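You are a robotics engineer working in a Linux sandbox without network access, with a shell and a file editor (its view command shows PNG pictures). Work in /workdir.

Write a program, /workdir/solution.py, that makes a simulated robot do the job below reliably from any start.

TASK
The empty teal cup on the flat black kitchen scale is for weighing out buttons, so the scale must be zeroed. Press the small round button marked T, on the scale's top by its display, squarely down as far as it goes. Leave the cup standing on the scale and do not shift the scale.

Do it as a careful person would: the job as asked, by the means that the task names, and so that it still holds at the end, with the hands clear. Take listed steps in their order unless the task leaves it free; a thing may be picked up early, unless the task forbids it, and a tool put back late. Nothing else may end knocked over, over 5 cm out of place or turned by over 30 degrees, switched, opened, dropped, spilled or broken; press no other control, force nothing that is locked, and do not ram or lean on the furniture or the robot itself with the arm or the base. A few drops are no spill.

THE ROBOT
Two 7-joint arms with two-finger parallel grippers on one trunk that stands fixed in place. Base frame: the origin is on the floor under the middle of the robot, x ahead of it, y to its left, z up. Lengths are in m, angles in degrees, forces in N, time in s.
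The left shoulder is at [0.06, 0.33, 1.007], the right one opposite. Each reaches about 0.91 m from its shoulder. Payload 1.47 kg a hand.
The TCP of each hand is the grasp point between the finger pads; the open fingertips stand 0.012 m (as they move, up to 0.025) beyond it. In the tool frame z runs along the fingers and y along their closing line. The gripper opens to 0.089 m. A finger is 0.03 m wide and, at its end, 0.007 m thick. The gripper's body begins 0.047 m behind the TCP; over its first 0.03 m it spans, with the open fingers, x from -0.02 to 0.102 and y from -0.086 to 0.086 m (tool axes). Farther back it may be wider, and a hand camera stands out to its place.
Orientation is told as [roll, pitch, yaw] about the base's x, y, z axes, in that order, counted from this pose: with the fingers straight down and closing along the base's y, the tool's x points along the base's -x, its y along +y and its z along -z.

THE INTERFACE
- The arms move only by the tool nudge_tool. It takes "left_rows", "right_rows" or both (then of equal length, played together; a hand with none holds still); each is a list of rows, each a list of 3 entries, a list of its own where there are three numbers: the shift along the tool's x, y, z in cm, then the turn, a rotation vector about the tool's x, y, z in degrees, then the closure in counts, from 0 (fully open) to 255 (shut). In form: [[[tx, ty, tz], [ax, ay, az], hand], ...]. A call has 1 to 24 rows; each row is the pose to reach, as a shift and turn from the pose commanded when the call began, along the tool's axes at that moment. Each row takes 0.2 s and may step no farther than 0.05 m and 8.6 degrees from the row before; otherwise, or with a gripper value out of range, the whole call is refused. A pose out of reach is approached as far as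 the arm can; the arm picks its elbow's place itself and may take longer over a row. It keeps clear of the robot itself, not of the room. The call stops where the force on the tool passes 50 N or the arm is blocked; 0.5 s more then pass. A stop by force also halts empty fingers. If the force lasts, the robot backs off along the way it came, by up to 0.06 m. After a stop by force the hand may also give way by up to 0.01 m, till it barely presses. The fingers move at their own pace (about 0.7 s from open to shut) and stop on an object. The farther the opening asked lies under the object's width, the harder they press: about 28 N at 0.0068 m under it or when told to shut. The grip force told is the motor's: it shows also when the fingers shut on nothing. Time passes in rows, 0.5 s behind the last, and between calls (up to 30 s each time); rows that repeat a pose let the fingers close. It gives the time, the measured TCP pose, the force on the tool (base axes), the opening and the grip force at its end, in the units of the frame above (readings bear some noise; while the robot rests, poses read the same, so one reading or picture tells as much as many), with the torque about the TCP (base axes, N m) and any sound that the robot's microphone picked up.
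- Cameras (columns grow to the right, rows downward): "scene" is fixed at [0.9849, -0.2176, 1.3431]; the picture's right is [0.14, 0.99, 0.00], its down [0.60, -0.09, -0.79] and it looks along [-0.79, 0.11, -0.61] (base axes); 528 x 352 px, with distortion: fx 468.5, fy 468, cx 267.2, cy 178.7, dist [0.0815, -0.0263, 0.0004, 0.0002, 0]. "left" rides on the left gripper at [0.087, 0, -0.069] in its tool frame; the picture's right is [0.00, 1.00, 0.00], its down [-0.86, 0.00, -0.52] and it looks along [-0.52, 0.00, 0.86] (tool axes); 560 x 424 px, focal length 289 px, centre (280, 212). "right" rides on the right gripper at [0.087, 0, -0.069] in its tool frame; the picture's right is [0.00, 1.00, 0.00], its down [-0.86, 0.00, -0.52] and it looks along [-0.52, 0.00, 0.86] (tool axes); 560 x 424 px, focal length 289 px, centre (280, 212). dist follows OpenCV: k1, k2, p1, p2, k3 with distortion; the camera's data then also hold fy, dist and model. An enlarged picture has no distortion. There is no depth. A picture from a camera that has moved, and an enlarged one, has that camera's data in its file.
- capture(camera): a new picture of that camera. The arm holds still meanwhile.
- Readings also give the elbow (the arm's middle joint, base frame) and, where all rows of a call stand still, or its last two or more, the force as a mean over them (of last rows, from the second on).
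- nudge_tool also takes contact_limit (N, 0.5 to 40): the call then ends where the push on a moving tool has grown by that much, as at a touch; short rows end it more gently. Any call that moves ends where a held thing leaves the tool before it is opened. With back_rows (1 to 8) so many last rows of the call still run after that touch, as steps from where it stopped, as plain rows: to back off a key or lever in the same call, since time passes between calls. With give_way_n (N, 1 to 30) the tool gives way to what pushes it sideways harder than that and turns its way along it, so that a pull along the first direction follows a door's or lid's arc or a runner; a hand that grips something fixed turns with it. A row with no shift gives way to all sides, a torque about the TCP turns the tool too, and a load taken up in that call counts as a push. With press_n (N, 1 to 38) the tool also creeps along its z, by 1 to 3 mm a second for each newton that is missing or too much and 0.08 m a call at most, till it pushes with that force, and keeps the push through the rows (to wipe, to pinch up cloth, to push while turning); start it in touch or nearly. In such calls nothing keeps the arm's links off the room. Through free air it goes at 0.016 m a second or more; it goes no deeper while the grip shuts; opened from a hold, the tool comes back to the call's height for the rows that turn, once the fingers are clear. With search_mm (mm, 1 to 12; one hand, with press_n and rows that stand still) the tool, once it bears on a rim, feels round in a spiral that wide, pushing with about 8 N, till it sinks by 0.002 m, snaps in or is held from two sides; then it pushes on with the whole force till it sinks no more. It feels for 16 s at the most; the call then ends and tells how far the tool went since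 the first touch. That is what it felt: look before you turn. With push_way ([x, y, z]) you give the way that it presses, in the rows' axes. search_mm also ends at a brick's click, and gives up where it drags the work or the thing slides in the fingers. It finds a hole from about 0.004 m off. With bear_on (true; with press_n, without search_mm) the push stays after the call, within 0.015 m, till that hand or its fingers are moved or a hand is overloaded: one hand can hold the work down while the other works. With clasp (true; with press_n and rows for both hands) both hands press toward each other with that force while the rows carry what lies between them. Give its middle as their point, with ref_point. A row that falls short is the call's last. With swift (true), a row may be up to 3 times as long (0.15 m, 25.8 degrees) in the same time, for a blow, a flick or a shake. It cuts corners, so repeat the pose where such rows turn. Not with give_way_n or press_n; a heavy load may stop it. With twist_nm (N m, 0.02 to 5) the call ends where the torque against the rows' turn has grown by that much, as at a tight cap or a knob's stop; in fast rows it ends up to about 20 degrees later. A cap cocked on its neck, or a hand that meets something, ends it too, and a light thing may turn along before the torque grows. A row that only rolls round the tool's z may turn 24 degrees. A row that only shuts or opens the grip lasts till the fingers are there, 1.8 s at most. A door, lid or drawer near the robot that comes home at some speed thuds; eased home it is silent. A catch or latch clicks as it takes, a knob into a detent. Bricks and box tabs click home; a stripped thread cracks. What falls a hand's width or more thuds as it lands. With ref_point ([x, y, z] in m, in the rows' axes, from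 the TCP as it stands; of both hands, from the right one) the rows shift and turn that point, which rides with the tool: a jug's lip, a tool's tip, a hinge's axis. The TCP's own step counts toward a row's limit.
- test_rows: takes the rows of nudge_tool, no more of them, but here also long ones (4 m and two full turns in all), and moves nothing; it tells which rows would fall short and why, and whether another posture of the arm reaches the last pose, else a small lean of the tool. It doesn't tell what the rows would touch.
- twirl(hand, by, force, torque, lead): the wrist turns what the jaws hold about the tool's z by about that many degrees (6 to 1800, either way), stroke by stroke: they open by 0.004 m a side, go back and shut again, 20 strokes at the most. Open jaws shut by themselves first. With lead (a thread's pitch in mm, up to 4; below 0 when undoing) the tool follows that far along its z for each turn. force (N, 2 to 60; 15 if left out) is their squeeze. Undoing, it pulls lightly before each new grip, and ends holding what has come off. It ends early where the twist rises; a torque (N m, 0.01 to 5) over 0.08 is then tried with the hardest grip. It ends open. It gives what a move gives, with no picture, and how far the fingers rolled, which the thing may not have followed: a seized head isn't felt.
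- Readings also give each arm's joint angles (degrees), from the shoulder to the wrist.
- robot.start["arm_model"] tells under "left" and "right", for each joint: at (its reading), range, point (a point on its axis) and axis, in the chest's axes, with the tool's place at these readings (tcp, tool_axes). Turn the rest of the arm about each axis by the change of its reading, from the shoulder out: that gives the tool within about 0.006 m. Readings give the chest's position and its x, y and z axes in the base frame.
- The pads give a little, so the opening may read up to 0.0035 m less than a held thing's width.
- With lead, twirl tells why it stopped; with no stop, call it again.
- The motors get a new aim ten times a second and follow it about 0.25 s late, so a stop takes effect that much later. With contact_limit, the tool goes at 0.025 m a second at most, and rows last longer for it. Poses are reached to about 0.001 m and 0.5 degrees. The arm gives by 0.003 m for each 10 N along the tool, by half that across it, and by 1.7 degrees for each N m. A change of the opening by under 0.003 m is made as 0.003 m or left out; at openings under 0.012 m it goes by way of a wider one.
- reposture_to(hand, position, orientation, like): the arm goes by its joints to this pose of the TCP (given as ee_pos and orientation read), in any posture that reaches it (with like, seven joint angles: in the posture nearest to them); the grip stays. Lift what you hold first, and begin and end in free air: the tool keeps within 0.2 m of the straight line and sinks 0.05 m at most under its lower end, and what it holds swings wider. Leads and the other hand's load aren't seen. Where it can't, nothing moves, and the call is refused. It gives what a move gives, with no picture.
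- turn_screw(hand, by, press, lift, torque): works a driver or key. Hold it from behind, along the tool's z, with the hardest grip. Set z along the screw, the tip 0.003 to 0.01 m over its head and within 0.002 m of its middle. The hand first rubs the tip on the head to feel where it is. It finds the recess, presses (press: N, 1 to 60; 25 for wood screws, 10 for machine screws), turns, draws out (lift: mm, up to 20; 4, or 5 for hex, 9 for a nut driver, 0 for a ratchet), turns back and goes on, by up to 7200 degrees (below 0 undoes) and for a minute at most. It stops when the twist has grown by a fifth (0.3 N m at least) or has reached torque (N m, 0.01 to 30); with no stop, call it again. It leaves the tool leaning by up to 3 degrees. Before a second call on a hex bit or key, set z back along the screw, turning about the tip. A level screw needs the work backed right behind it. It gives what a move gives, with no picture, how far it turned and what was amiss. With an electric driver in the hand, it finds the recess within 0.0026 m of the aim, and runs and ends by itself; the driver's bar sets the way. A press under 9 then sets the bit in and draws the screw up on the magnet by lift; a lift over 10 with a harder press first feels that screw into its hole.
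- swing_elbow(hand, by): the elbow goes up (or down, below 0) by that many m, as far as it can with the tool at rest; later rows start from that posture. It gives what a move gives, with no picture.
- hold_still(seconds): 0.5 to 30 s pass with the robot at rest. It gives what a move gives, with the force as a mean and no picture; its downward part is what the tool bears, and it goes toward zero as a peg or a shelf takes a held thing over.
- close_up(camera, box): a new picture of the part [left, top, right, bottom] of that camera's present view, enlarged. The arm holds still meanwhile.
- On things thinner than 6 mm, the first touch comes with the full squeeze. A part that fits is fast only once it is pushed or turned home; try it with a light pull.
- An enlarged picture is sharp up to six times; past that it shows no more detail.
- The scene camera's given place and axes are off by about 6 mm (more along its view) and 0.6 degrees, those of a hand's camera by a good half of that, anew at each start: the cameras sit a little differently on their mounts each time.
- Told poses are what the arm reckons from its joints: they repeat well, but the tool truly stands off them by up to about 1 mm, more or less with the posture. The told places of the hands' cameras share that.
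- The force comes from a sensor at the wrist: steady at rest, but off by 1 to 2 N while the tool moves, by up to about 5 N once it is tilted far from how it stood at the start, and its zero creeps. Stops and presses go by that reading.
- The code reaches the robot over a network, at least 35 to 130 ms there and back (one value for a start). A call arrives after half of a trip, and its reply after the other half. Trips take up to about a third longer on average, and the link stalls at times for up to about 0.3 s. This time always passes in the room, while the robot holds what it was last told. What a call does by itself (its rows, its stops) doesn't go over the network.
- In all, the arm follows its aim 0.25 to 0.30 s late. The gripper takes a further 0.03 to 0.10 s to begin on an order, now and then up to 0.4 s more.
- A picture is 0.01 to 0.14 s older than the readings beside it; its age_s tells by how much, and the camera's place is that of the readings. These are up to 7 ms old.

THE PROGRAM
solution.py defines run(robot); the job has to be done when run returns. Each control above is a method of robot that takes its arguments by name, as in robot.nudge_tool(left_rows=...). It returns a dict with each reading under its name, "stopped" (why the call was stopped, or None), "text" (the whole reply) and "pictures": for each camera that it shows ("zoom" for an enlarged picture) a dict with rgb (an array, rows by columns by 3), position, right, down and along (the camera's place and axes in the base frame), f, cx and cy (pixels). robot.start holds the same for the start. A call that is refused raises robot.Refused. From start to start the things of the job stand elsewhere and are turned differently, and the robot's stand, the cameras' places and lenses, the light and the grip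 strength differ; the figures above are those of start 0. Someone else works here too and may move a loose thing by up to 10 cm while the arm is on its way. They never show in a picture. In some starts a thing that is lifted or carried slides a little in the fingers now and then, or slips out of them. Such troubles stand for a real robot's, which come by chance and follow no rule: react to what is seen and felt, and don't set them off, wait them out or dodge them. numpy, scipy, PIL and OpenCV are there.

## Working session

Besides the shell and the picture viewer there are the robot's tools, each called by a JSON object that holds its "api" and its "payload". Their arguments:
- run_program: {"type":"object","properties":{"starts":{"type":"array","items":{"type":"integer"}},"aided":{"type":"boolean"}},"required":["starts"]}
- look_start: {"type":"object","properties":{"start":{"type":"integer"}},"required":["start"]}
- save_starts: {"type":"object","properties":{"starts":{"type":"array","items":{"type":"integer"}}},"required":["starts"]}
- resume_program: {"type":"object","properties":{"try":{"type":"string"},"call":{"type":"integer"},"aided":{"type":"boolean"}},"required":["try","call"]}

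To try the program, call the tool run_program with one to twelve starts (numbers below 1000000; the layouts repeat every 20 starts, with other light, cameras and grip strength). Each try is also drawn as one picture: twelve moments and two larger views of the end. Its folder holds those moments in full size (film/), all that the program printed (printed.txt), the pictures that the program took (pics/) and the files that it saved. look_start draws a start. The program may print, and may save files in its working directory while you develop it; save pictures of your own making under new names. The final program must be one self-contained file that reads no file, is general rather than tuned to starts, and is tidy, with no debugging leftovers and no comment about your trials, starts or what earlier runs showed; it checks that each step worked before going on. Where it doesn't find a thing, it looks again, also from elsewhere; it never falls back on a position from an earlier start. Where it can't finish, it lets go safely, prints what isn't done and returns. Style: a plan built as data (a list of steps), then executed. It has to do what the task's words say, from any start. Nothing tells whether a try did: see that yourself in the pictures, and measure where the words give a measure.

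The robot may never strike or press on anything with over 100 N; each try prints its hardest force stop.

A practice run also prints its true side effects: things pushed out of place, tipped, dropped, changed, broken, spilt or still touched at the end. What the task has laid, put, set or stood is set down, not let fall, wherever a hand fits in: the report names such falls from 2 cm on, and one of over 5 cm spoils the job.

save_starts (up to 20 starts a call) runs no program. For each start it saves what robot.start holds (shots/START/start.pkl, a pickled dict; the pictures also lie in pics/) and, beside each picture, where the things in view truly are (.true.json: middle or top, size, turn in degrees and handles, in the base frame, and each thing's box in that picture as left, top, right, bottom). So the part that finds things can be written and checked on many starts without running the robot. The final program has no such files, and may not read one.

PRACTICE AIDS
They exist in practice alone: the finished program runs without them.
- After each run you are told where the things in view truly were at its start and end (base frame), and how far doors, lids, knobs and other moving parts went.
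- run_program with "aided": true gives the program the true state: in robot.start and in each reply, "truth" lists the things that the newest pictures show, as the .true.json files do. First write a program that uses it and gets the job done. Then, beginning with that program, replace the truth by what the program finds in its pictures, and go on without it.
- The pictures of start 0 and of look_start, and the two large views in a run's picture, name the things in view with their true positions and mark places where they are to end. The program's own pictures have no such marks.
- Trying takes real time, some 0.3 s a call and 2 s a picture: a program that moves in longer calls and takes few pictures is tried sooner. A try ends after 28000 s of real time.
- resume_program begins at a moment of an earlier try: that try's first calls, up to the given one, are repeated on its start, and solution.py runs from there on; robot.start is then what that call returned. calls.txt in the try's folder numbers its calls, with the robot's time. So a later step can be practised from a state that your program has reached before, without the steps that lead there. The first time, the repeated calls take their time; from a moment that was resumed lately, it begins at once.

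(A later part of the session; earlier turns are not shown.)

```bash
cd /workdir && cat solution.py
```

```text
"""Zero the kitchen scale: find its T button, press it straight down, and read the display."""
from dataclasses import dataclass
from itertools import islice

import cv2
import numpy as np
from scipy.optimize import least_squares
from scipy.spatial.transform import Rotation

# The scale (m), seen as its display is read: the button lies to the right of the display.
DISPLAY_SIZE = (0.060, 0.024)
DISPLAY_TO_BUTTON = 0.055
BUTTON_HEIGHT = 0.002
PLATFORM_SIZE = (0.17, 0.22)
DISPLAY_TO_PLATFORM = 0.086
# The T's bar and stem as (middle, half size), and the least correlation that counts as a T.
LETTER_STROKES = [((0.0, 0.0038), (0.004, 0.0009)), ((0.0, 0.0), (0.0012, 0.0047))]
LETTER_MATCH = 0.7

# The robot (m, degrees, N).
UP = np.array([0.0, 0.0, 1.0])
FINGERS_DOWN = np.diag([-1.0, 1.0, -1.0])
SHOULDERS = {"left": np.array([0.06, 0.33, 1.007]), "right": np.array([0.06, -0.33, 1.007])}
OPEN, SHUT = 0, 255
SHUT_TIP = 0.024
HAND_GAP = 0.36
TRAVEL_STEP, GUARDED_STEP, FEELING_STEP, TURN_STEP = 0.03, 0.005, 0.0007, 7.0
BUMP_FORCE, PUSH_FORCE, HOLD_FORCE = 3.0, 4.0, 7.0
ROUGHLY, FAIRLY, FINELY = (0.03, 12.0), (0.01, 4.0), (0.002, 1.0)

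# Heights of the TCP over the button, and how far the button may lie off its measured height.
PARK_HEIGHT, HIGH_VIEW, LOW_VIEW, HOVER_HEIGHT = 0.28, 0.17, 0.12, 0.07
HEIGHT_DOUBT = 0.016

# Hand yaws as (for pressing, for the side view); each attempt takes another pair.
YAW_PAIRS = [(0, 50), (0, -50), (45, 0), (-45, 0), (45, 95), (-45, -95)]
# Shifts of the hand, ahead and to its left, that move a lamp's reflection off the panel.
STANDPOINTS = [(0, 0), (-0.05, 0), (0, 0.06), (0, -0.06), (0.04, 0), (-0.06, 0.07), (-0.06, -0.07)]
# Places from which the hands' cameras sweep the reachable table.
LOOKOUTS = [("left", (0.36, 0.12, 1.1)), ("right", (0.36, -0.12, 1.1)),
            ("right", (0.54, -0.2, 1.1)), ("left", (0.54, 0.2, 1.1)),
            ("left", (0.42, 0.45, 1.1)), ("right", (0.42, -0.45, 1.1))]
ATTEMPTS = 5


class StepFailed(Exception):
    """A step's check did not hold."""


@dataclass
class Panel:
    """The middle of the button's top, and the heading (rad) from the display to the button."""
    button: np.ndarray
    heading: float

    @property
    def across(self):
        return np.array([np.cos(self.heading), np.sin(self.heading), 0.0])

    @property
    def inward(self):
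        return np.cross(UP, self.across)

    @property
    def display(self):
        return self.button - DISPLAY_TO_BUTTON * self.across - BUTTON_HEIGHT * UP

    @property
    def middle(self):
        """The middle of display and button taken together."""
        return self.button - 0.7 * DISPLAY_TO_BUTTON * self.across


@dataclass
class Sighting:
    """The panel as one picture shows it, with the display's middle as measured by itself."""
    picture: dict
    panel: Panel
    display: np.ndarray
    score: float


# ---------------------------------------------------------------- camera geometry

def unit(vector):
    return vector / np.linalg.norm(vector)


def camera_axes(picture):
    return np.column_stack([picture["right"], picture["down"], picture["along"]])


def lens(picture):
    matrix = np.array([[picture["f"], 0, picture["cx"] - 0.5],
                       [0, picture.get("fy", picture["f"]), picture["cy"] - 0.5],
                       [0, 0, 1]])
    return matrix, np.asarray(picture.get("dist", np.zeros(5)), float)


def to_pixels(picture, points):
    local = (np.reshape(points, (-1, 3)) - picture["position"]) @ camera_axes(picture)
    pixels = cv2.projectPoints(local, np.zeros(3), np.zeros(3), *lens(picture))[0]
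    return pixels.reshape(np.shape(points)[:-1] + (2,))


def to_rays(picture, pixels):
    flat = cv2.undistortPoints(np.asarray(pixels, float).reshape(-1, 1, 2), *lens(picture))[:, 0]
    return np.column_stack([flat, np.ones(len(flat))]) @ camera_axes(picture).T


def remounted(picture, mount):
    """The picture with its camera shifted by mount[:3] and turned by mount[3:], in its own axes."""
    axes = camera_axes(picture)
    right, down, along = (axes @ Rotation.from_rotvec(mount[3:]).as_matrix()).T
    return {**picture, "position": picture["position"] + axes @ mount[:3],
            "right": right, "down": down, "along": along}


def patch_grid(half_size, step):
    columns, rows = (round(half / step) for half in half_size)
    return np.meshgrid(np.arange(-columns, columns + 1) * step, np.arange(rows, -rows - 1, -1) * step)


def top_view(picture, panel, centre, half_size, step):
    """The picture laid flat around a point of the scale's top, upright as the display is read."""
    u, v = patch_grid(half_size, step)
    points = centre + u[..., None] * panel.across + v[..., None] * panel.inward
    pixels = to_pixels(picture, points).astype(np.float32)
    return cv2.remap(np.ascontiguousarray(picture["rgb"]), pixels[..., 0], pixels[..., 1], cv2.INTER_LINEAR)


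def box_around(picture, centre, radius):
    """A box for close_up that holds a level disc, kept inside the picture."""
    angles = np.linspace(0, 2 * np.pi, 16, endpoint=False)
    rim = centre + radius * np.column_stack([np.cos(angles), np.sin(angles), np.zeros_like(angles)])
    pixels = to_pixels(picture, rim)
    size = np.array(picture["rgb"].shape[1::-1])
    low = np.clip(pixels.min(axis=0), 0, size - 40)
    high = np.clip(pixels.max(axis=0), low + 40, size)
    return [int(value) for value in (*low, *high)]


# ---------------------------------------------------------------- seeing the scale

def grey(rgb):
    return cv2.cvtColor(np.ascontiguousarray(rgb), cv2.COLOR_RGB2GRAY)


def level_rectangle(picture, contour):
    """A bright outline as (x, y, length, angle) 1 m under the camera, if it has the display's shape."""
    area = -cv2.contourArea(contour, oriented=True)
    if area < 100:
        return None
    rows, columns = picture["rgb"].shape[:2]
    left, top, width, height = cv2.boundingRect(contour)
    if min(left, top, columns - left - width, rows - top - height) < 1:
        return None
    hull = cv2.convexHull(contour)
    rays = to_rays(picture, hull)
    if area < 0.5 * cv2.contourArea(hull) or rays[:, 2].max() > -0.2:
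        return None
    outline = (rays[:, :2] / -rays[:, 2:]).astype(np.float32)
    middle, (length, breadth), angle = cv2.minAreaRect(outline)
    if length < breadth:
        length, breadth, angle = breadth, length, angle + 90
    shape = length / breadth * DISPLAY_SIZE[1] / DISPLAY_SIZE[0]
    if not 0.8 < shape < 1.2 or cv2.contourArea(outline) < 0.85 * length * breadth:
        return None
    return np.array([*middle, length, angle])


def find_displays(picture):
    """Bright rectangles that may be the display, as (middle, heading of the long side)."""
    image = cv2.GaussianBlur(grey(picture["rgb"]), (0, 0), 0.7)
    groups = []
    for level in range(50, 251, 8):
        contours, _ = cv2.findContours((image > level).astype(np.uint8), cv2.RETR_LIST, cv2.CHAIN_APPROX_SIMPLE)
        for contour in contours:
            found = level_rectangle(picture, contour)
            if found is None:
                continue
            for group in groups:
                if np.linalg.norm(group[-1][:3] - found[:3]) < 0.15 * found[2]:
                    found[3] += 180 * round((group[-1][3] - found[3]) / 180)
                    group.append(found)
                    break
            else:
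                groups.append([found])
    return [(picture["position"] + DISPLAY_SIZE[0] / length * np.array([x, y, -1.0]), np.radians(angle))
            for x, y, length, angle in (np.median(group, axis=0) for group in groups)]


def find_letter(picture, panel, reach=0.006):
    """The best match of a white T near the panel's button, as (score, point)."""
    step, half = 0.0002, 0.007
    u, v = patch_grid((half, half), step)
    letter = np.zeros(u.shape, np.float32)
    for (at_u, at_v), (half_u, half_v) in LETTER_STROKES:
        letter[(abs(u - at_u) < half_u + step / 2) & (abs(v - at_v) < half_v + step / 2)] = 1
    pixel = np.linalg.norm(panel.button - picture["position"]) / picture["f"]
    letter = cv2.GaussianBlur(letter, (0, 0), max(1.0, 0.8 * pixel / step))
    patch = grey(top_view(picture, panel, panel.button, (half + reach, half + reach), step))
    scores = cv2.matchTemplate(patch.astype(np.float32), letter, cv2.TM_CCOEFF_NORMED)
    _, score, _, (column, row) = cv2.minMaxLoc(scores)
    centre = len(scores) // 2
    return score, panel.button + step * ((column - centre) * panel.across + (centre - row) * panel.inward)


def find_panels(picture):
    """All displays with a T beside them, the best match first."""
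    sightings = []
    for display, angle in find_displays(picture):
        for heading in (angle, angle + np.pi):
            guess = Panel(display - Panel(np.zeros(3), heading).display, heading)
            score, button = find_letter(picture, guess)
            if score > LETTER_MATCH and button[2] > 0:
                sightings.append(Sighting(picture, Panel(button, heading), display, score))
    return sorted(sightings, key=lambda sighting: -sighting.score)


def read_characters(sighting):
    """The display's characters from left to right, each as (width, height, height of its hole)."""
    step = 0.0002
    inside = [side / 2 - 0.001 for side in DISPLAY_SIZE]
    patch = grey(top_view(sighting.picture, sighting.panel, sighting.display, inside, step))
    ink = cv2.morphologyEx(cv2.GaussianBlur(patch, (0, 0), 1.0), cv2.MORPH_BLACKHAT, np.ones((31, 31), np.uint8))
    _, mask = cv2.threshold(ink, 0, 1, cv2.THRESH_BINARY + cv2.THRESH_OTSU)
    contours, tree = cv2.findContours(mask, cv2.RETR_CCOMP, cv2.CHAIN_APPROX_SIMPLE)
    boxes = [np.array(cv2.boundingRect(contour)) * step for contour in contours]
    parents = tree[0, :, 3] if contours else []
    characters = []
    for index, (left, _, width, height) in enumerate(boxes):
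        if parents[index] < 0 and height > 0.4 * DISPLAY_SIZE[1] and width > 0.003:
            hole = max((box[3] for box, parent in zip(boxes, parents) if parent == index), default=0.0)
            characters.append((left, width, height, hole))
    return [character[1:] for character in sorted(characters)]


def reads_zero(sighting):
    """Whether the display holds just one upright ring before its unit."""
    characters = read_characters(sighting)
    if len(characters) != 2:
        return False
    width, height, hole = characters[0]
    return width < 0.9 * height and hole > 0.5 * height


def cup_on_scale(picture, panel):
    """Whether a cup's worth of teal shows on the platform behind the display."""
    step = 0.002
    centre = panel.display + DISPLAY_TO_PLATFORM * panel.inward
    patch = top_view(picture, panel, centre, [side / 2 for side in PLATFORM_SIZE], step)
    teal = cv2.inRange(cv2.cvtColor(patch, cv2.COLOR_RGB2HSV), (85, 110, 40), (107, 255, 255))
    return np.count_nonzero(teal) * step ** 2 > 0.001


def triangulate(sightings):
    """Fit the panel and the camera's mounting error to views from several sides.

    Returns the panel, the mount and the largest misfit in standard deviations.
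    """
    ray_noise = 0.002
    mount_spread = np.array([0.003] * 3 + [0.005] * 3)
    spacing_spread = 0.0005

    def misfits(values):
        panel, stretch, mount = Panel(values[:3], values[3]), values[4], values[5:]
        display = panel.display - stretch * panel.across
        parts = [[stretch / spacing_spread], mount / mount_spread]
        for sighting in sightings:
            told, true = sighting.picture, remounted(sighting.picture, mount)
            for seen, point in ((sighting.panel.button, panel.button), (sighting.display, display)):
                measured = unit(seen - told["position"]) @ camera_axes(told)
                expected = unit(point - true["position"]) @ camera_axes(true)
                parts.append((measured - expected) / ray_noise)
        return np.concatenate(parts)

    last = sightings[-1].panel
    fit = least_squares(misfits, np.concatenate([last.button, [last.heading], np.zeros(7)]), x_scale=0.01)
    return Panel(fit.x[:3], fit.x[3]), fit.x[5:], np.abs(fit.fun).max()


# ---------------------------------------------------------------- the arms

def yawed(yaw):
    return Rotation.from_euler("z", yaw, degrees=True).as_matrix()


class Arms:
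    """Straight moves with the fingers pointing down, checked against the readings."""

    def __init__(self, robot):
        self.robot = robot
        self.reading = robot.start
        self.closure = {"left": OPEN, "right": OPEN}

    def position(self, hand):
        return np.array(self.reading[f"{hand}_ee_pos"], float)

    def yaw(self, hand):
        return self.reading[f"{hand}_orientation"][2]

    def upward_force(self, hand):
        return self.reading.get(f"{hand}_mean force", self.reading[f"{hand}_force"])[2]

    def way_to(self, hand, target, yaw):
        """The shift (m) and turn (degrees) to a pose, in the tool's present axes."""
        angles = self.reading[f"{hand}_orientation"]
        axes = Rotation.from_euler("xyz", angles, degrees=True).as_matrix() @ FINGERS_DOWN
        turn = Rotation.from_matrix(axes.T @ yawed(yaw) @ FINGERS_DOWN).as_rotvec(degrees=True)
        return axes.T @ (target - self.position(hand)), turn

    def row(self, hand, shift=(0, 0, 0), turn=(0, 0, 0)):
        return [[100 * float(value) for value in shift], [float(value) for value in turn], self.closure[hand]]

    def play(self, hand, rows, **options):
        self.reading = self.robot.nudge_tool(**{f"{hand}_rows": rows}, **options)
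        return self.reading["stopped"]

    def can_reach(self, hand, poses):
        rows = [self.row(hand, *self.way_to(hand, target, yaw)) for target, yaw in poses]
        return "fall short" not in self.robot.test_rows(**{f"{hand}_rows": rows})["text"]

    def advance(self, hand, target, yaw, step, **options):
        """Go toward a pose; returns why the arm was stopped on the way, or None."""
        rows_per_call = 22
        while True:
            shift, turn = self.way_to(hand, target, yaw)
            count = int(np.ceil(max(np.linalg.norm(shift) / step, np.linalg.norm(turn) / TURN_STEP, 1)))
            shares = np.arange(1, min(count, rows_per_call) + 1) / count
            rows = [self.row(hand, share * shift, share * turn) for share in shares]
            before = self.position(hand)
            stopped = self.play(hand, rows + rows[-1:] * 2, **options)
            if stopped or count <= rows_per_call:
                return stopped
            if np.linalg.norm(self.position(hand) - target) > np.linalg.norm(before - target) - step:
                return "it gets no nearer"

    def move(self, hand, target, yaw, step=TRAVEL_STEP, within=FAIRLY, **options):
        """Go to a pose, to within so many (m, degrees)."""
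        for _ in range(3):
            stopped = self.advance(hand, target, yaw, step, **options)
            if stopped:
                raise StepFailed(f"the {hand} hand was stopped: {stopped}")
            shift, turn = self.way_to(hand, target, yaw)
            if np.linalg.norm(shift) < within[0] and np.linalg.norm(turn) < within[1]:
                return
        raise StepFailed(f"the {hand} hand does not reach its place")

    def rise_to(self, hand, height, **options):
        here = self.position(hand)
        if here[2] < height - 0.003:
            self.move(hand, np.array([here[0], here[1], height]), self.yaw(hand), **options)

    def set_fingers(self, hand, closure):
        if closure != self.closure[hand]:
            self.closure[hand] = closure
            self.play(hand, [self.row(hand)] * 2)

    def make_room(self, hand, target, height):
        """Move the other hand up and outward if it is near where this hand is to go."""
        other, outward = ("right", -1) if hand == "left" else ("left", 1)
        x, y, z = self.position(other)
        if outward * (y - target[1]) < HAND_GAP - 0.02:
            self.move(other, np.array([x, target[1] + outward * HAND_GAP, max(z, height)]),
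                      self.yaw(other), within=ROUGHLY)


# ---------------------------------------------------------------- the job

class Job:
    """The steps of the job; each raises StepFailed unless it sees or feels that it worked."""

    def __init__(self, robot):
        self.robot = robot
        self.arms = Arms(robot)
        self.attempt = 0
        self.hand = None
        self.yaws = {}
        self.panel = None
        self.sightings = []
        self.mount = np.zeros(6)
        self.pressed = False

    def capture(self, camera):
        return self.robot.capture(camera=camera)["pictures"][camera]

    def enlarge(self, camera, picture, centre, radius):
        return self.robot.close_up(camera=camera, box=box_around(picture, centre, radius))["pictures"]["zoom"]

    def sight(self, camera, with_cup=False):
        """The panel as a camera shows it now, confirmed in an enlarged picture, or None."""
        picture = self.capture(camera)
        for rough in find_panels(picture)[:3]:
            if with_cup and not cup_on_scale(picture, rough.panel):
                continue
            for fine in find_panels(self.enlarge(camera, picture, rough.panel.middle, 0.06)):
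                if len(read_characters(fine)) >= 2:
                    return fine
        return None

    def sights_from_above(self, height, yaw):
        """Sightings by the working hand, from one standpoint over the panel after another."""
        for ahead, left in STANDPOINTS:
            target = self.panel.middle + yawed(yaw) @ [ahead, left, height]
            if self.arms.can_reach(self.hand, [(target, yaw)]):
                self.arms.move(self.hand, target, yaw)
                sighting = self.sight(self.hand)
                if sighting:
                    yield sighting

    def cameras_to_ask(self):
        """Each camera as it stands, then the hands' cameras from one lookout after another."""
        yield from ("left", "right", "scene")
        for hand, place in LOOKOUTS:
            target = np.array(place)
            if self.arms.can_reach(hand, [(target, 0)]):
                self.arms.make_room(hand, target, target[2])
                self.arms.rise_to(hand, target[2])
                self.arms.move(hand, target, 0, within=ROUGHLY)
                yield from (hand, "scene")

    def find_scale(self):
        for camera in self.cameras_to_ask():
            sighting = self.sight(camera, with_cup=True)
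            if sighting:
                self.panel, self.sightings = sighting.panel, []
                return
        raise StepFailed("no camera shows a scale with a T button and the teal cup")

    def choose_hand(self):
        """Take the nearer hand that reaches all the poses, and move the other out of its way."""
        button = self.panel.button
        first = self.attempt % len(YAW_PAIRS)
        over_panel = self.panel.middle + HIGH_VIEW * UP
        for hand in sorted(SHOULDERS, key=lambda side: np.linalg.norm(SHOULDERS[side] - button)):
            self.arms.make_room(hand, button, button[2] + PARK_HEIGHT)
            for press, side in YAW_PAIRS[first:] + YAW_PAIRS[:first]:
                poses = [(over_panel, press), (over_panel, side), (over_panel, press), (button, press)]
                if self.arms.can_reach(hand, poses):
                    self.hand, self.yaws = hand, {"press": press, "side": side}
                    return
        raise StepFailed("neither hand reaches the button")

    def view_panel(self, height, yaw):
        sighting = next(self.sights_from_above(height, self.yaws[yaw]), None)
        if sighting is None:
            raise StepFailed("the hand's camera does not show the panel")
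        self.panel = sighting.panel
        self.sightings.append(sighting)

    def locate_button(self):
        panel, mount, misfit = triangulate(self.sightings)
        if misfit > 4.5:
            raise StepFailed("the views disagree on where the button is")
        self.panel, self.mount = panel, mount

    def shut_fingers(self):
        self.arms.move(self.hand, self.panel.button + LOW_VIEW * UP, self.yaws["press"])
        self.arms.set_fingers(self.hand, SHUT)
        if self.arms.reading[f"{self.hand}_grip_width"] > 0.004:
            raise StepFailed("the fingers did not shut")

    def lower_to(self, height):
        self.arms.move(self.hand, self.panel.button + height * UP, self.yaws["press"],
                       step=GUARDED_STEP, within=FINELY, contact_limit=BUMP_FORCE)

    def aim(self):
        """Hover over the button and see that the T is still where the fingertips will come down."""
        self.lower_to(HOVER_HEIGHT)
        picture = remounted(self.capture(self.hand), self.mount)
        zoom = remounted(self.enlarge(self.hand, picture, self.panel.button, 0.03), self.mount)
        score, button = find_letter(zoom, self.panel)
        if score < LETTER_MATCH or np.linalg.norm(button - self.panel.button) > 0.004:
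            raise StepFailed("the T is not seen under the fingertips")
        self.panel = Panel(button, self.panel.heading)

    def push_button(self):
        """Go slowly straight down till the button resists."""
        self.lower_to(SHUT_TIP + HEIGHT_DOUBT)
        lowest = self.panel.button + (SHUT_TIP - BUTTON_HEIGHT - HEIGHT_DOUBT) * UP
        if not self.arms.advance(self.hand, lowest, self.yaws["press"], FEELING_STEP, contact_limit=PUSH_FORCE):
            raise StepFailed("the fingertips met nothing")

    def hold_at_stop(self):
        """Push firmly till the button sinks no farther."""
        for _ in range(4):
            height = self.arms.position(self.hand)[2]
            self.arms.play(self.hand, [self.arms.row(self.hand)] * 3, press_n=HOLD_FORCE)
            sunk = height - self.arms.position(self.hand)[2]
            if self.arms.upward_force(self.hand) > 0.7 * HOLD_FORCE and sunk < 0.0004:
                self.pressed = True
                return
        raise StepFailed("the button did not come to a firm stop")

    def withdraw(self):
        """Straight up, slowly at first, and open the fingers once they are clear."""
        if self.hand is not None:
            top = self.panel.button[2]
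            self.arms.rise_to(self.hand, top + SHUT_TIP + HEIGHT_DOUBT, step=GUARDED_STEP)
            self.arms.rise_to(self.hand, top + HIGH_VIEW)
            self.arms.set_fingers(self.hand, OPEN)

    def check_display(self):
        for sighting in islice(self.sights_from_above(HIGH_VIEW, self.yaws["press"]), 3):
            if reads_zero(sighting):
                self.sightings.append(sighting)
                return
        raise StepFailed("the display is not seen to read zero")

    def report(self):
        before, after = self.sightings[0].panel, self.sightings[-1].panel
        print("The T button was pressed to its stop, and the display reads zero.")
        shift = np.linalg.norm((after.button - before.button)[:2])
        if shift > 0.01:
            print(f"Not as asked: the scale stands {100 * shift:.0f} cm from where it was measured.")
        if not any(cup_on_scale(self.capture(camera), after) for camera in (self.hand, "scene")):
            print("Not confirmed: the cup is not seen on the scale.")


PLAN = [
    ("find the scale", Job.find_scale, {}),
    ("choose a hand", Job.choose_hand, {}),
    ("view the panel", Job.view_panel, {"height": HIGH_VIEW, "yaw": "press"}),
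    ("view it from the side", Job.view_panel, {"height": HIGH_VIEW, "yaw": "side"}),
    ("view it from close by", Job.view_panel, {"height": LOW_VIEW, "yaw": "press"}),
    ("locate the button", Job.locate_button, {}),
    ("shut the fingers", Job.shut_fingers, {}),
    ("aim at the T", Job.aim, {}),
    ("push the button down", Job.push_button, {}),
    ("hold it at its stop", Job.hold_at_stop, {}),
    ("withdraw", Job.withdraw, {}),
    ("check the display", Job.check_display, {}),
    ("report", Job.report, {}),
]
RETREAT = [("withdraw", Job.withdraw, {})]


def execute(job, plan):
    """Run the steps in order; returns whether all of them worked."""
    for name, step, arguments in plan:
        try:
            step(job, **arguments)
        except (StepFailed, job.robot.Refused) as trouble:
            print(f"Could not {name}: {trouble}.")
            return False
    return True


def run(robot):
    job = Job(robot)
    for attempt in range(ATTEMPTS):
        job.attempt = attempt
        if execute(job, PLAN):
            return
        execute(job, RETREAT)
    print("Not done: " + ("the button was pressed, but the display was not seen to read zero."
                          if job.pressed else "the T button was not pressed, so the scale is not zeroed."))
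```

```bash
cd /workdir && python3 - <<'E'
import glob, os, filecmp
from PIL import Image, ImageDraw
dirs=sorted(glob.glob('runs/01[01]_start*'))
W,H=330,250
for tag,pat in (('zoom','*_zoom.png'),('hand',None)):
    M=Image.new('RGB',(5*W,4*H))
    for i,d in enumerate(dirs):
        if pat: f=sorted(glob.glob(d+'/pics/'+pat))[-1]
        else: f=sorted(glob.glob(d+'/pics/*_left.png')+glob.glob(d+'/pics/*_right.png'))[-1]
        im=Image.open(f).convert('RGB'); im.thumbnail((W,H))
        ImageDraw.Draw(im).text((4,4),os.path.basename(d)+' '+os.path.basename(f),fill=(255,0,0))
        M.paste(im,((i%5)*W,(i//5)*H))
    M.save(f'final_{tag}.png')
for d in dirs:
    print(os.path.basename(d), filecmp.cmp(d+'/solution.py','solution.py',shallow=False), open(d+'/printed.txt').read().strip().replace('\n',' | '))
E
```

```text
010_start1000 True The T button was pressed to its stop, and the display reads zero.
010_start10909 True The T button was pressed to its stop, and the display reads zero.
010_start2101 True The T button was pressed to its stop, and the display reads zero.
010_start3202 True The T button was pressed to its stop, and the display reads zero.
010_start4303 True The T button was pressed to its stop, and the display reads zero.
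010_start5404 True The T button was pressed to its stop, and the display reads zero.
010_start6505 True The T button was pressed to its stop, and the display reads zero.
010_start7606 True The T button was pressed to its stop, and the display reads zero.
010_start8707 True The T button was pressed to its stop, and the display reads zero.
010_start9808 True The T button was pressed to its stop, and the display reads zero.
011_start109818 True The T button was pressed to its stop, and the display reads zero.
011_start21010 True The T button was pressed to its stop, and the display reads zero.
011_start210919 True The T button was pressed to its stop, and the display reads zero.
011_start32111 True The T button was pressed to its stop, and the display reads zero.
011_start43212 True The T button was pressed to its stop, and the display reads zero.
011_start54313 True The T button was pressed to its stop, and the display reads zero.
011_start65414 True The T button was pressed to its stop, and the display reads zero.
011_start76515 True The T button was pressed to its stop, and the display reads zero.
011_start87616 True The T button was pressed to its stop, and the display reads zero.
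011_start98717 True The T button was pressed to its stop, and the display reads zero.
```

View /workdir/final_zoom.png

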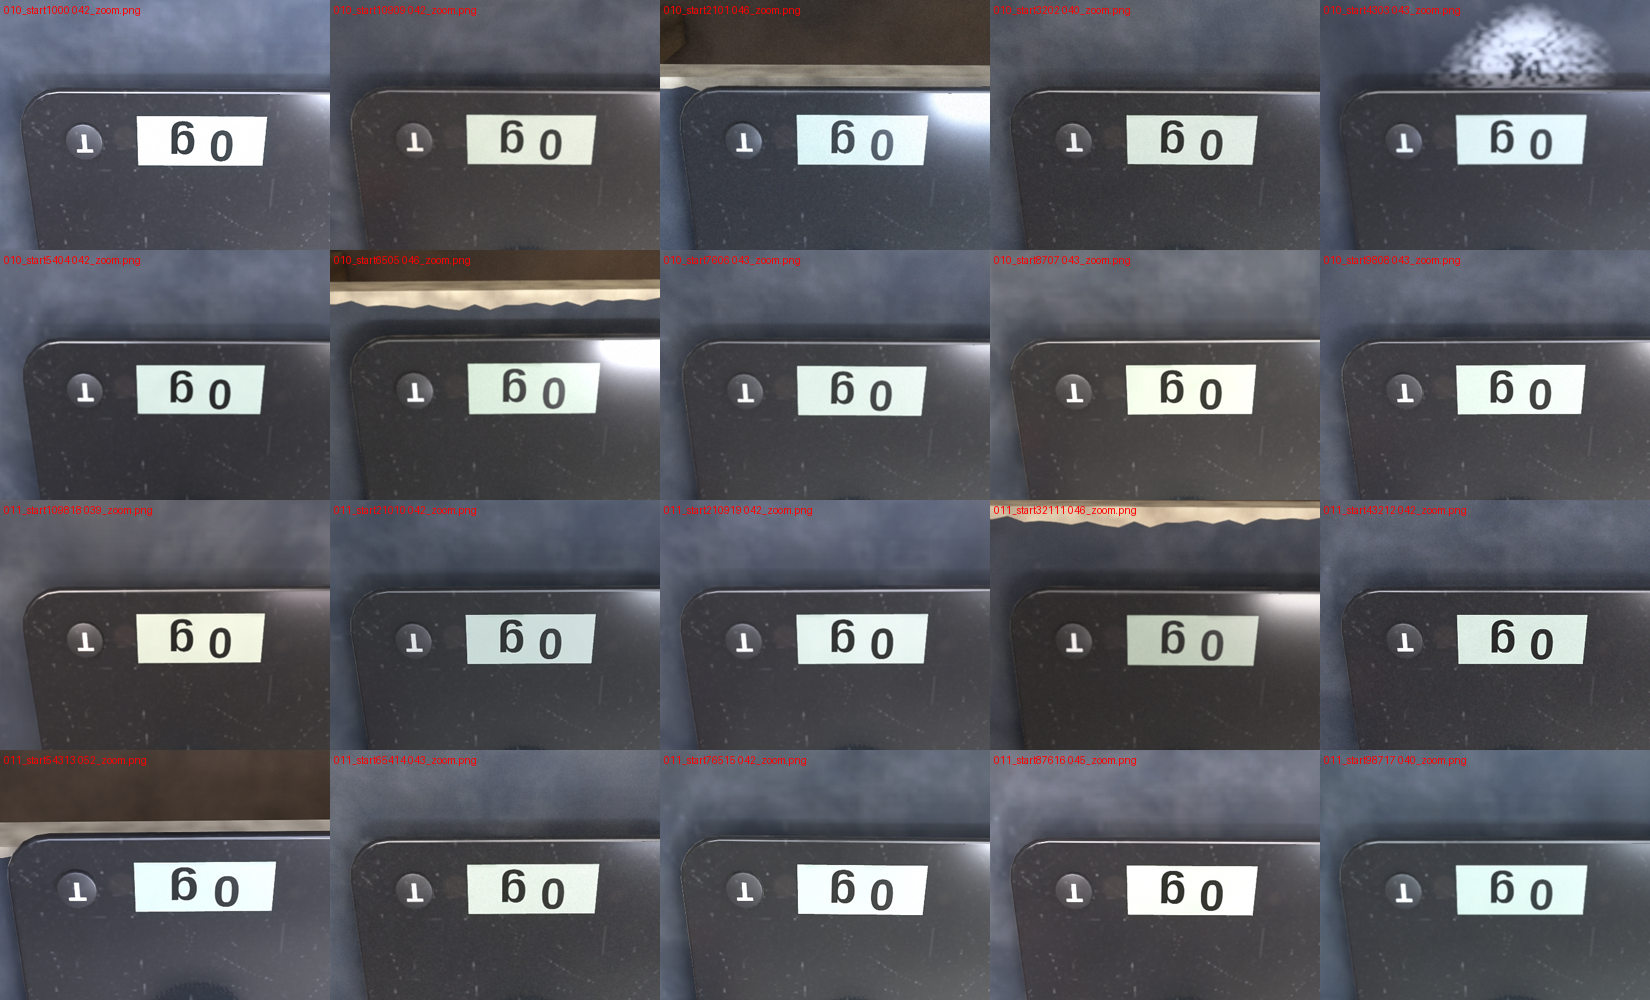

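View /workdir/final_hand.png

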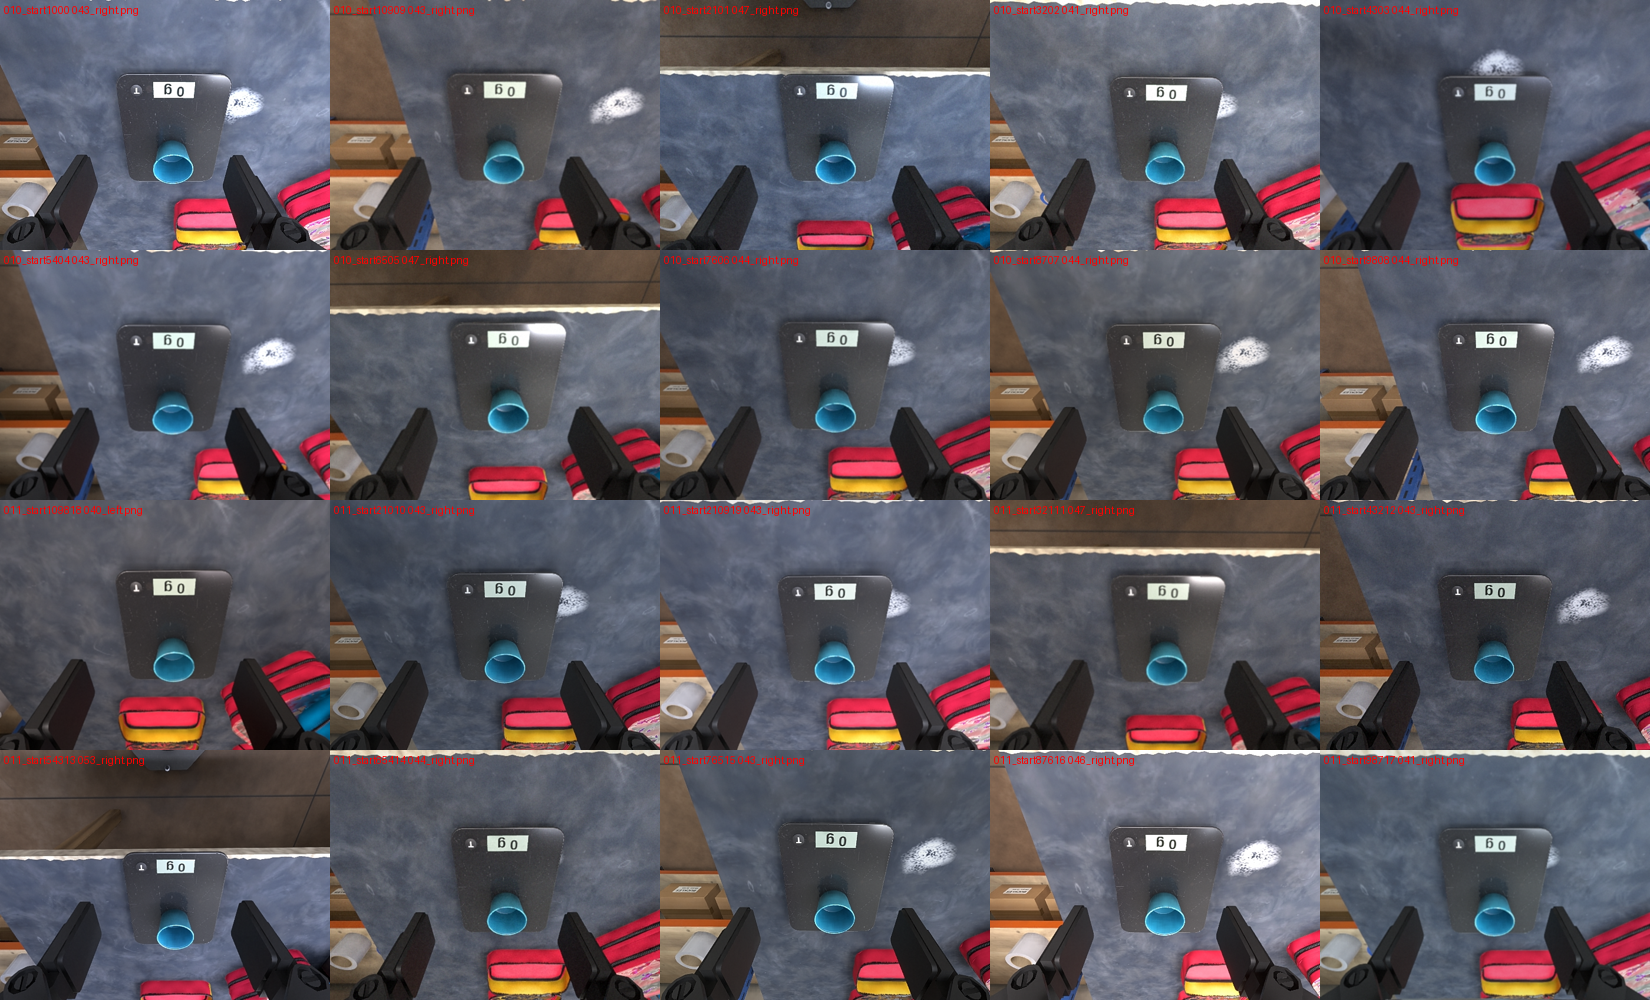

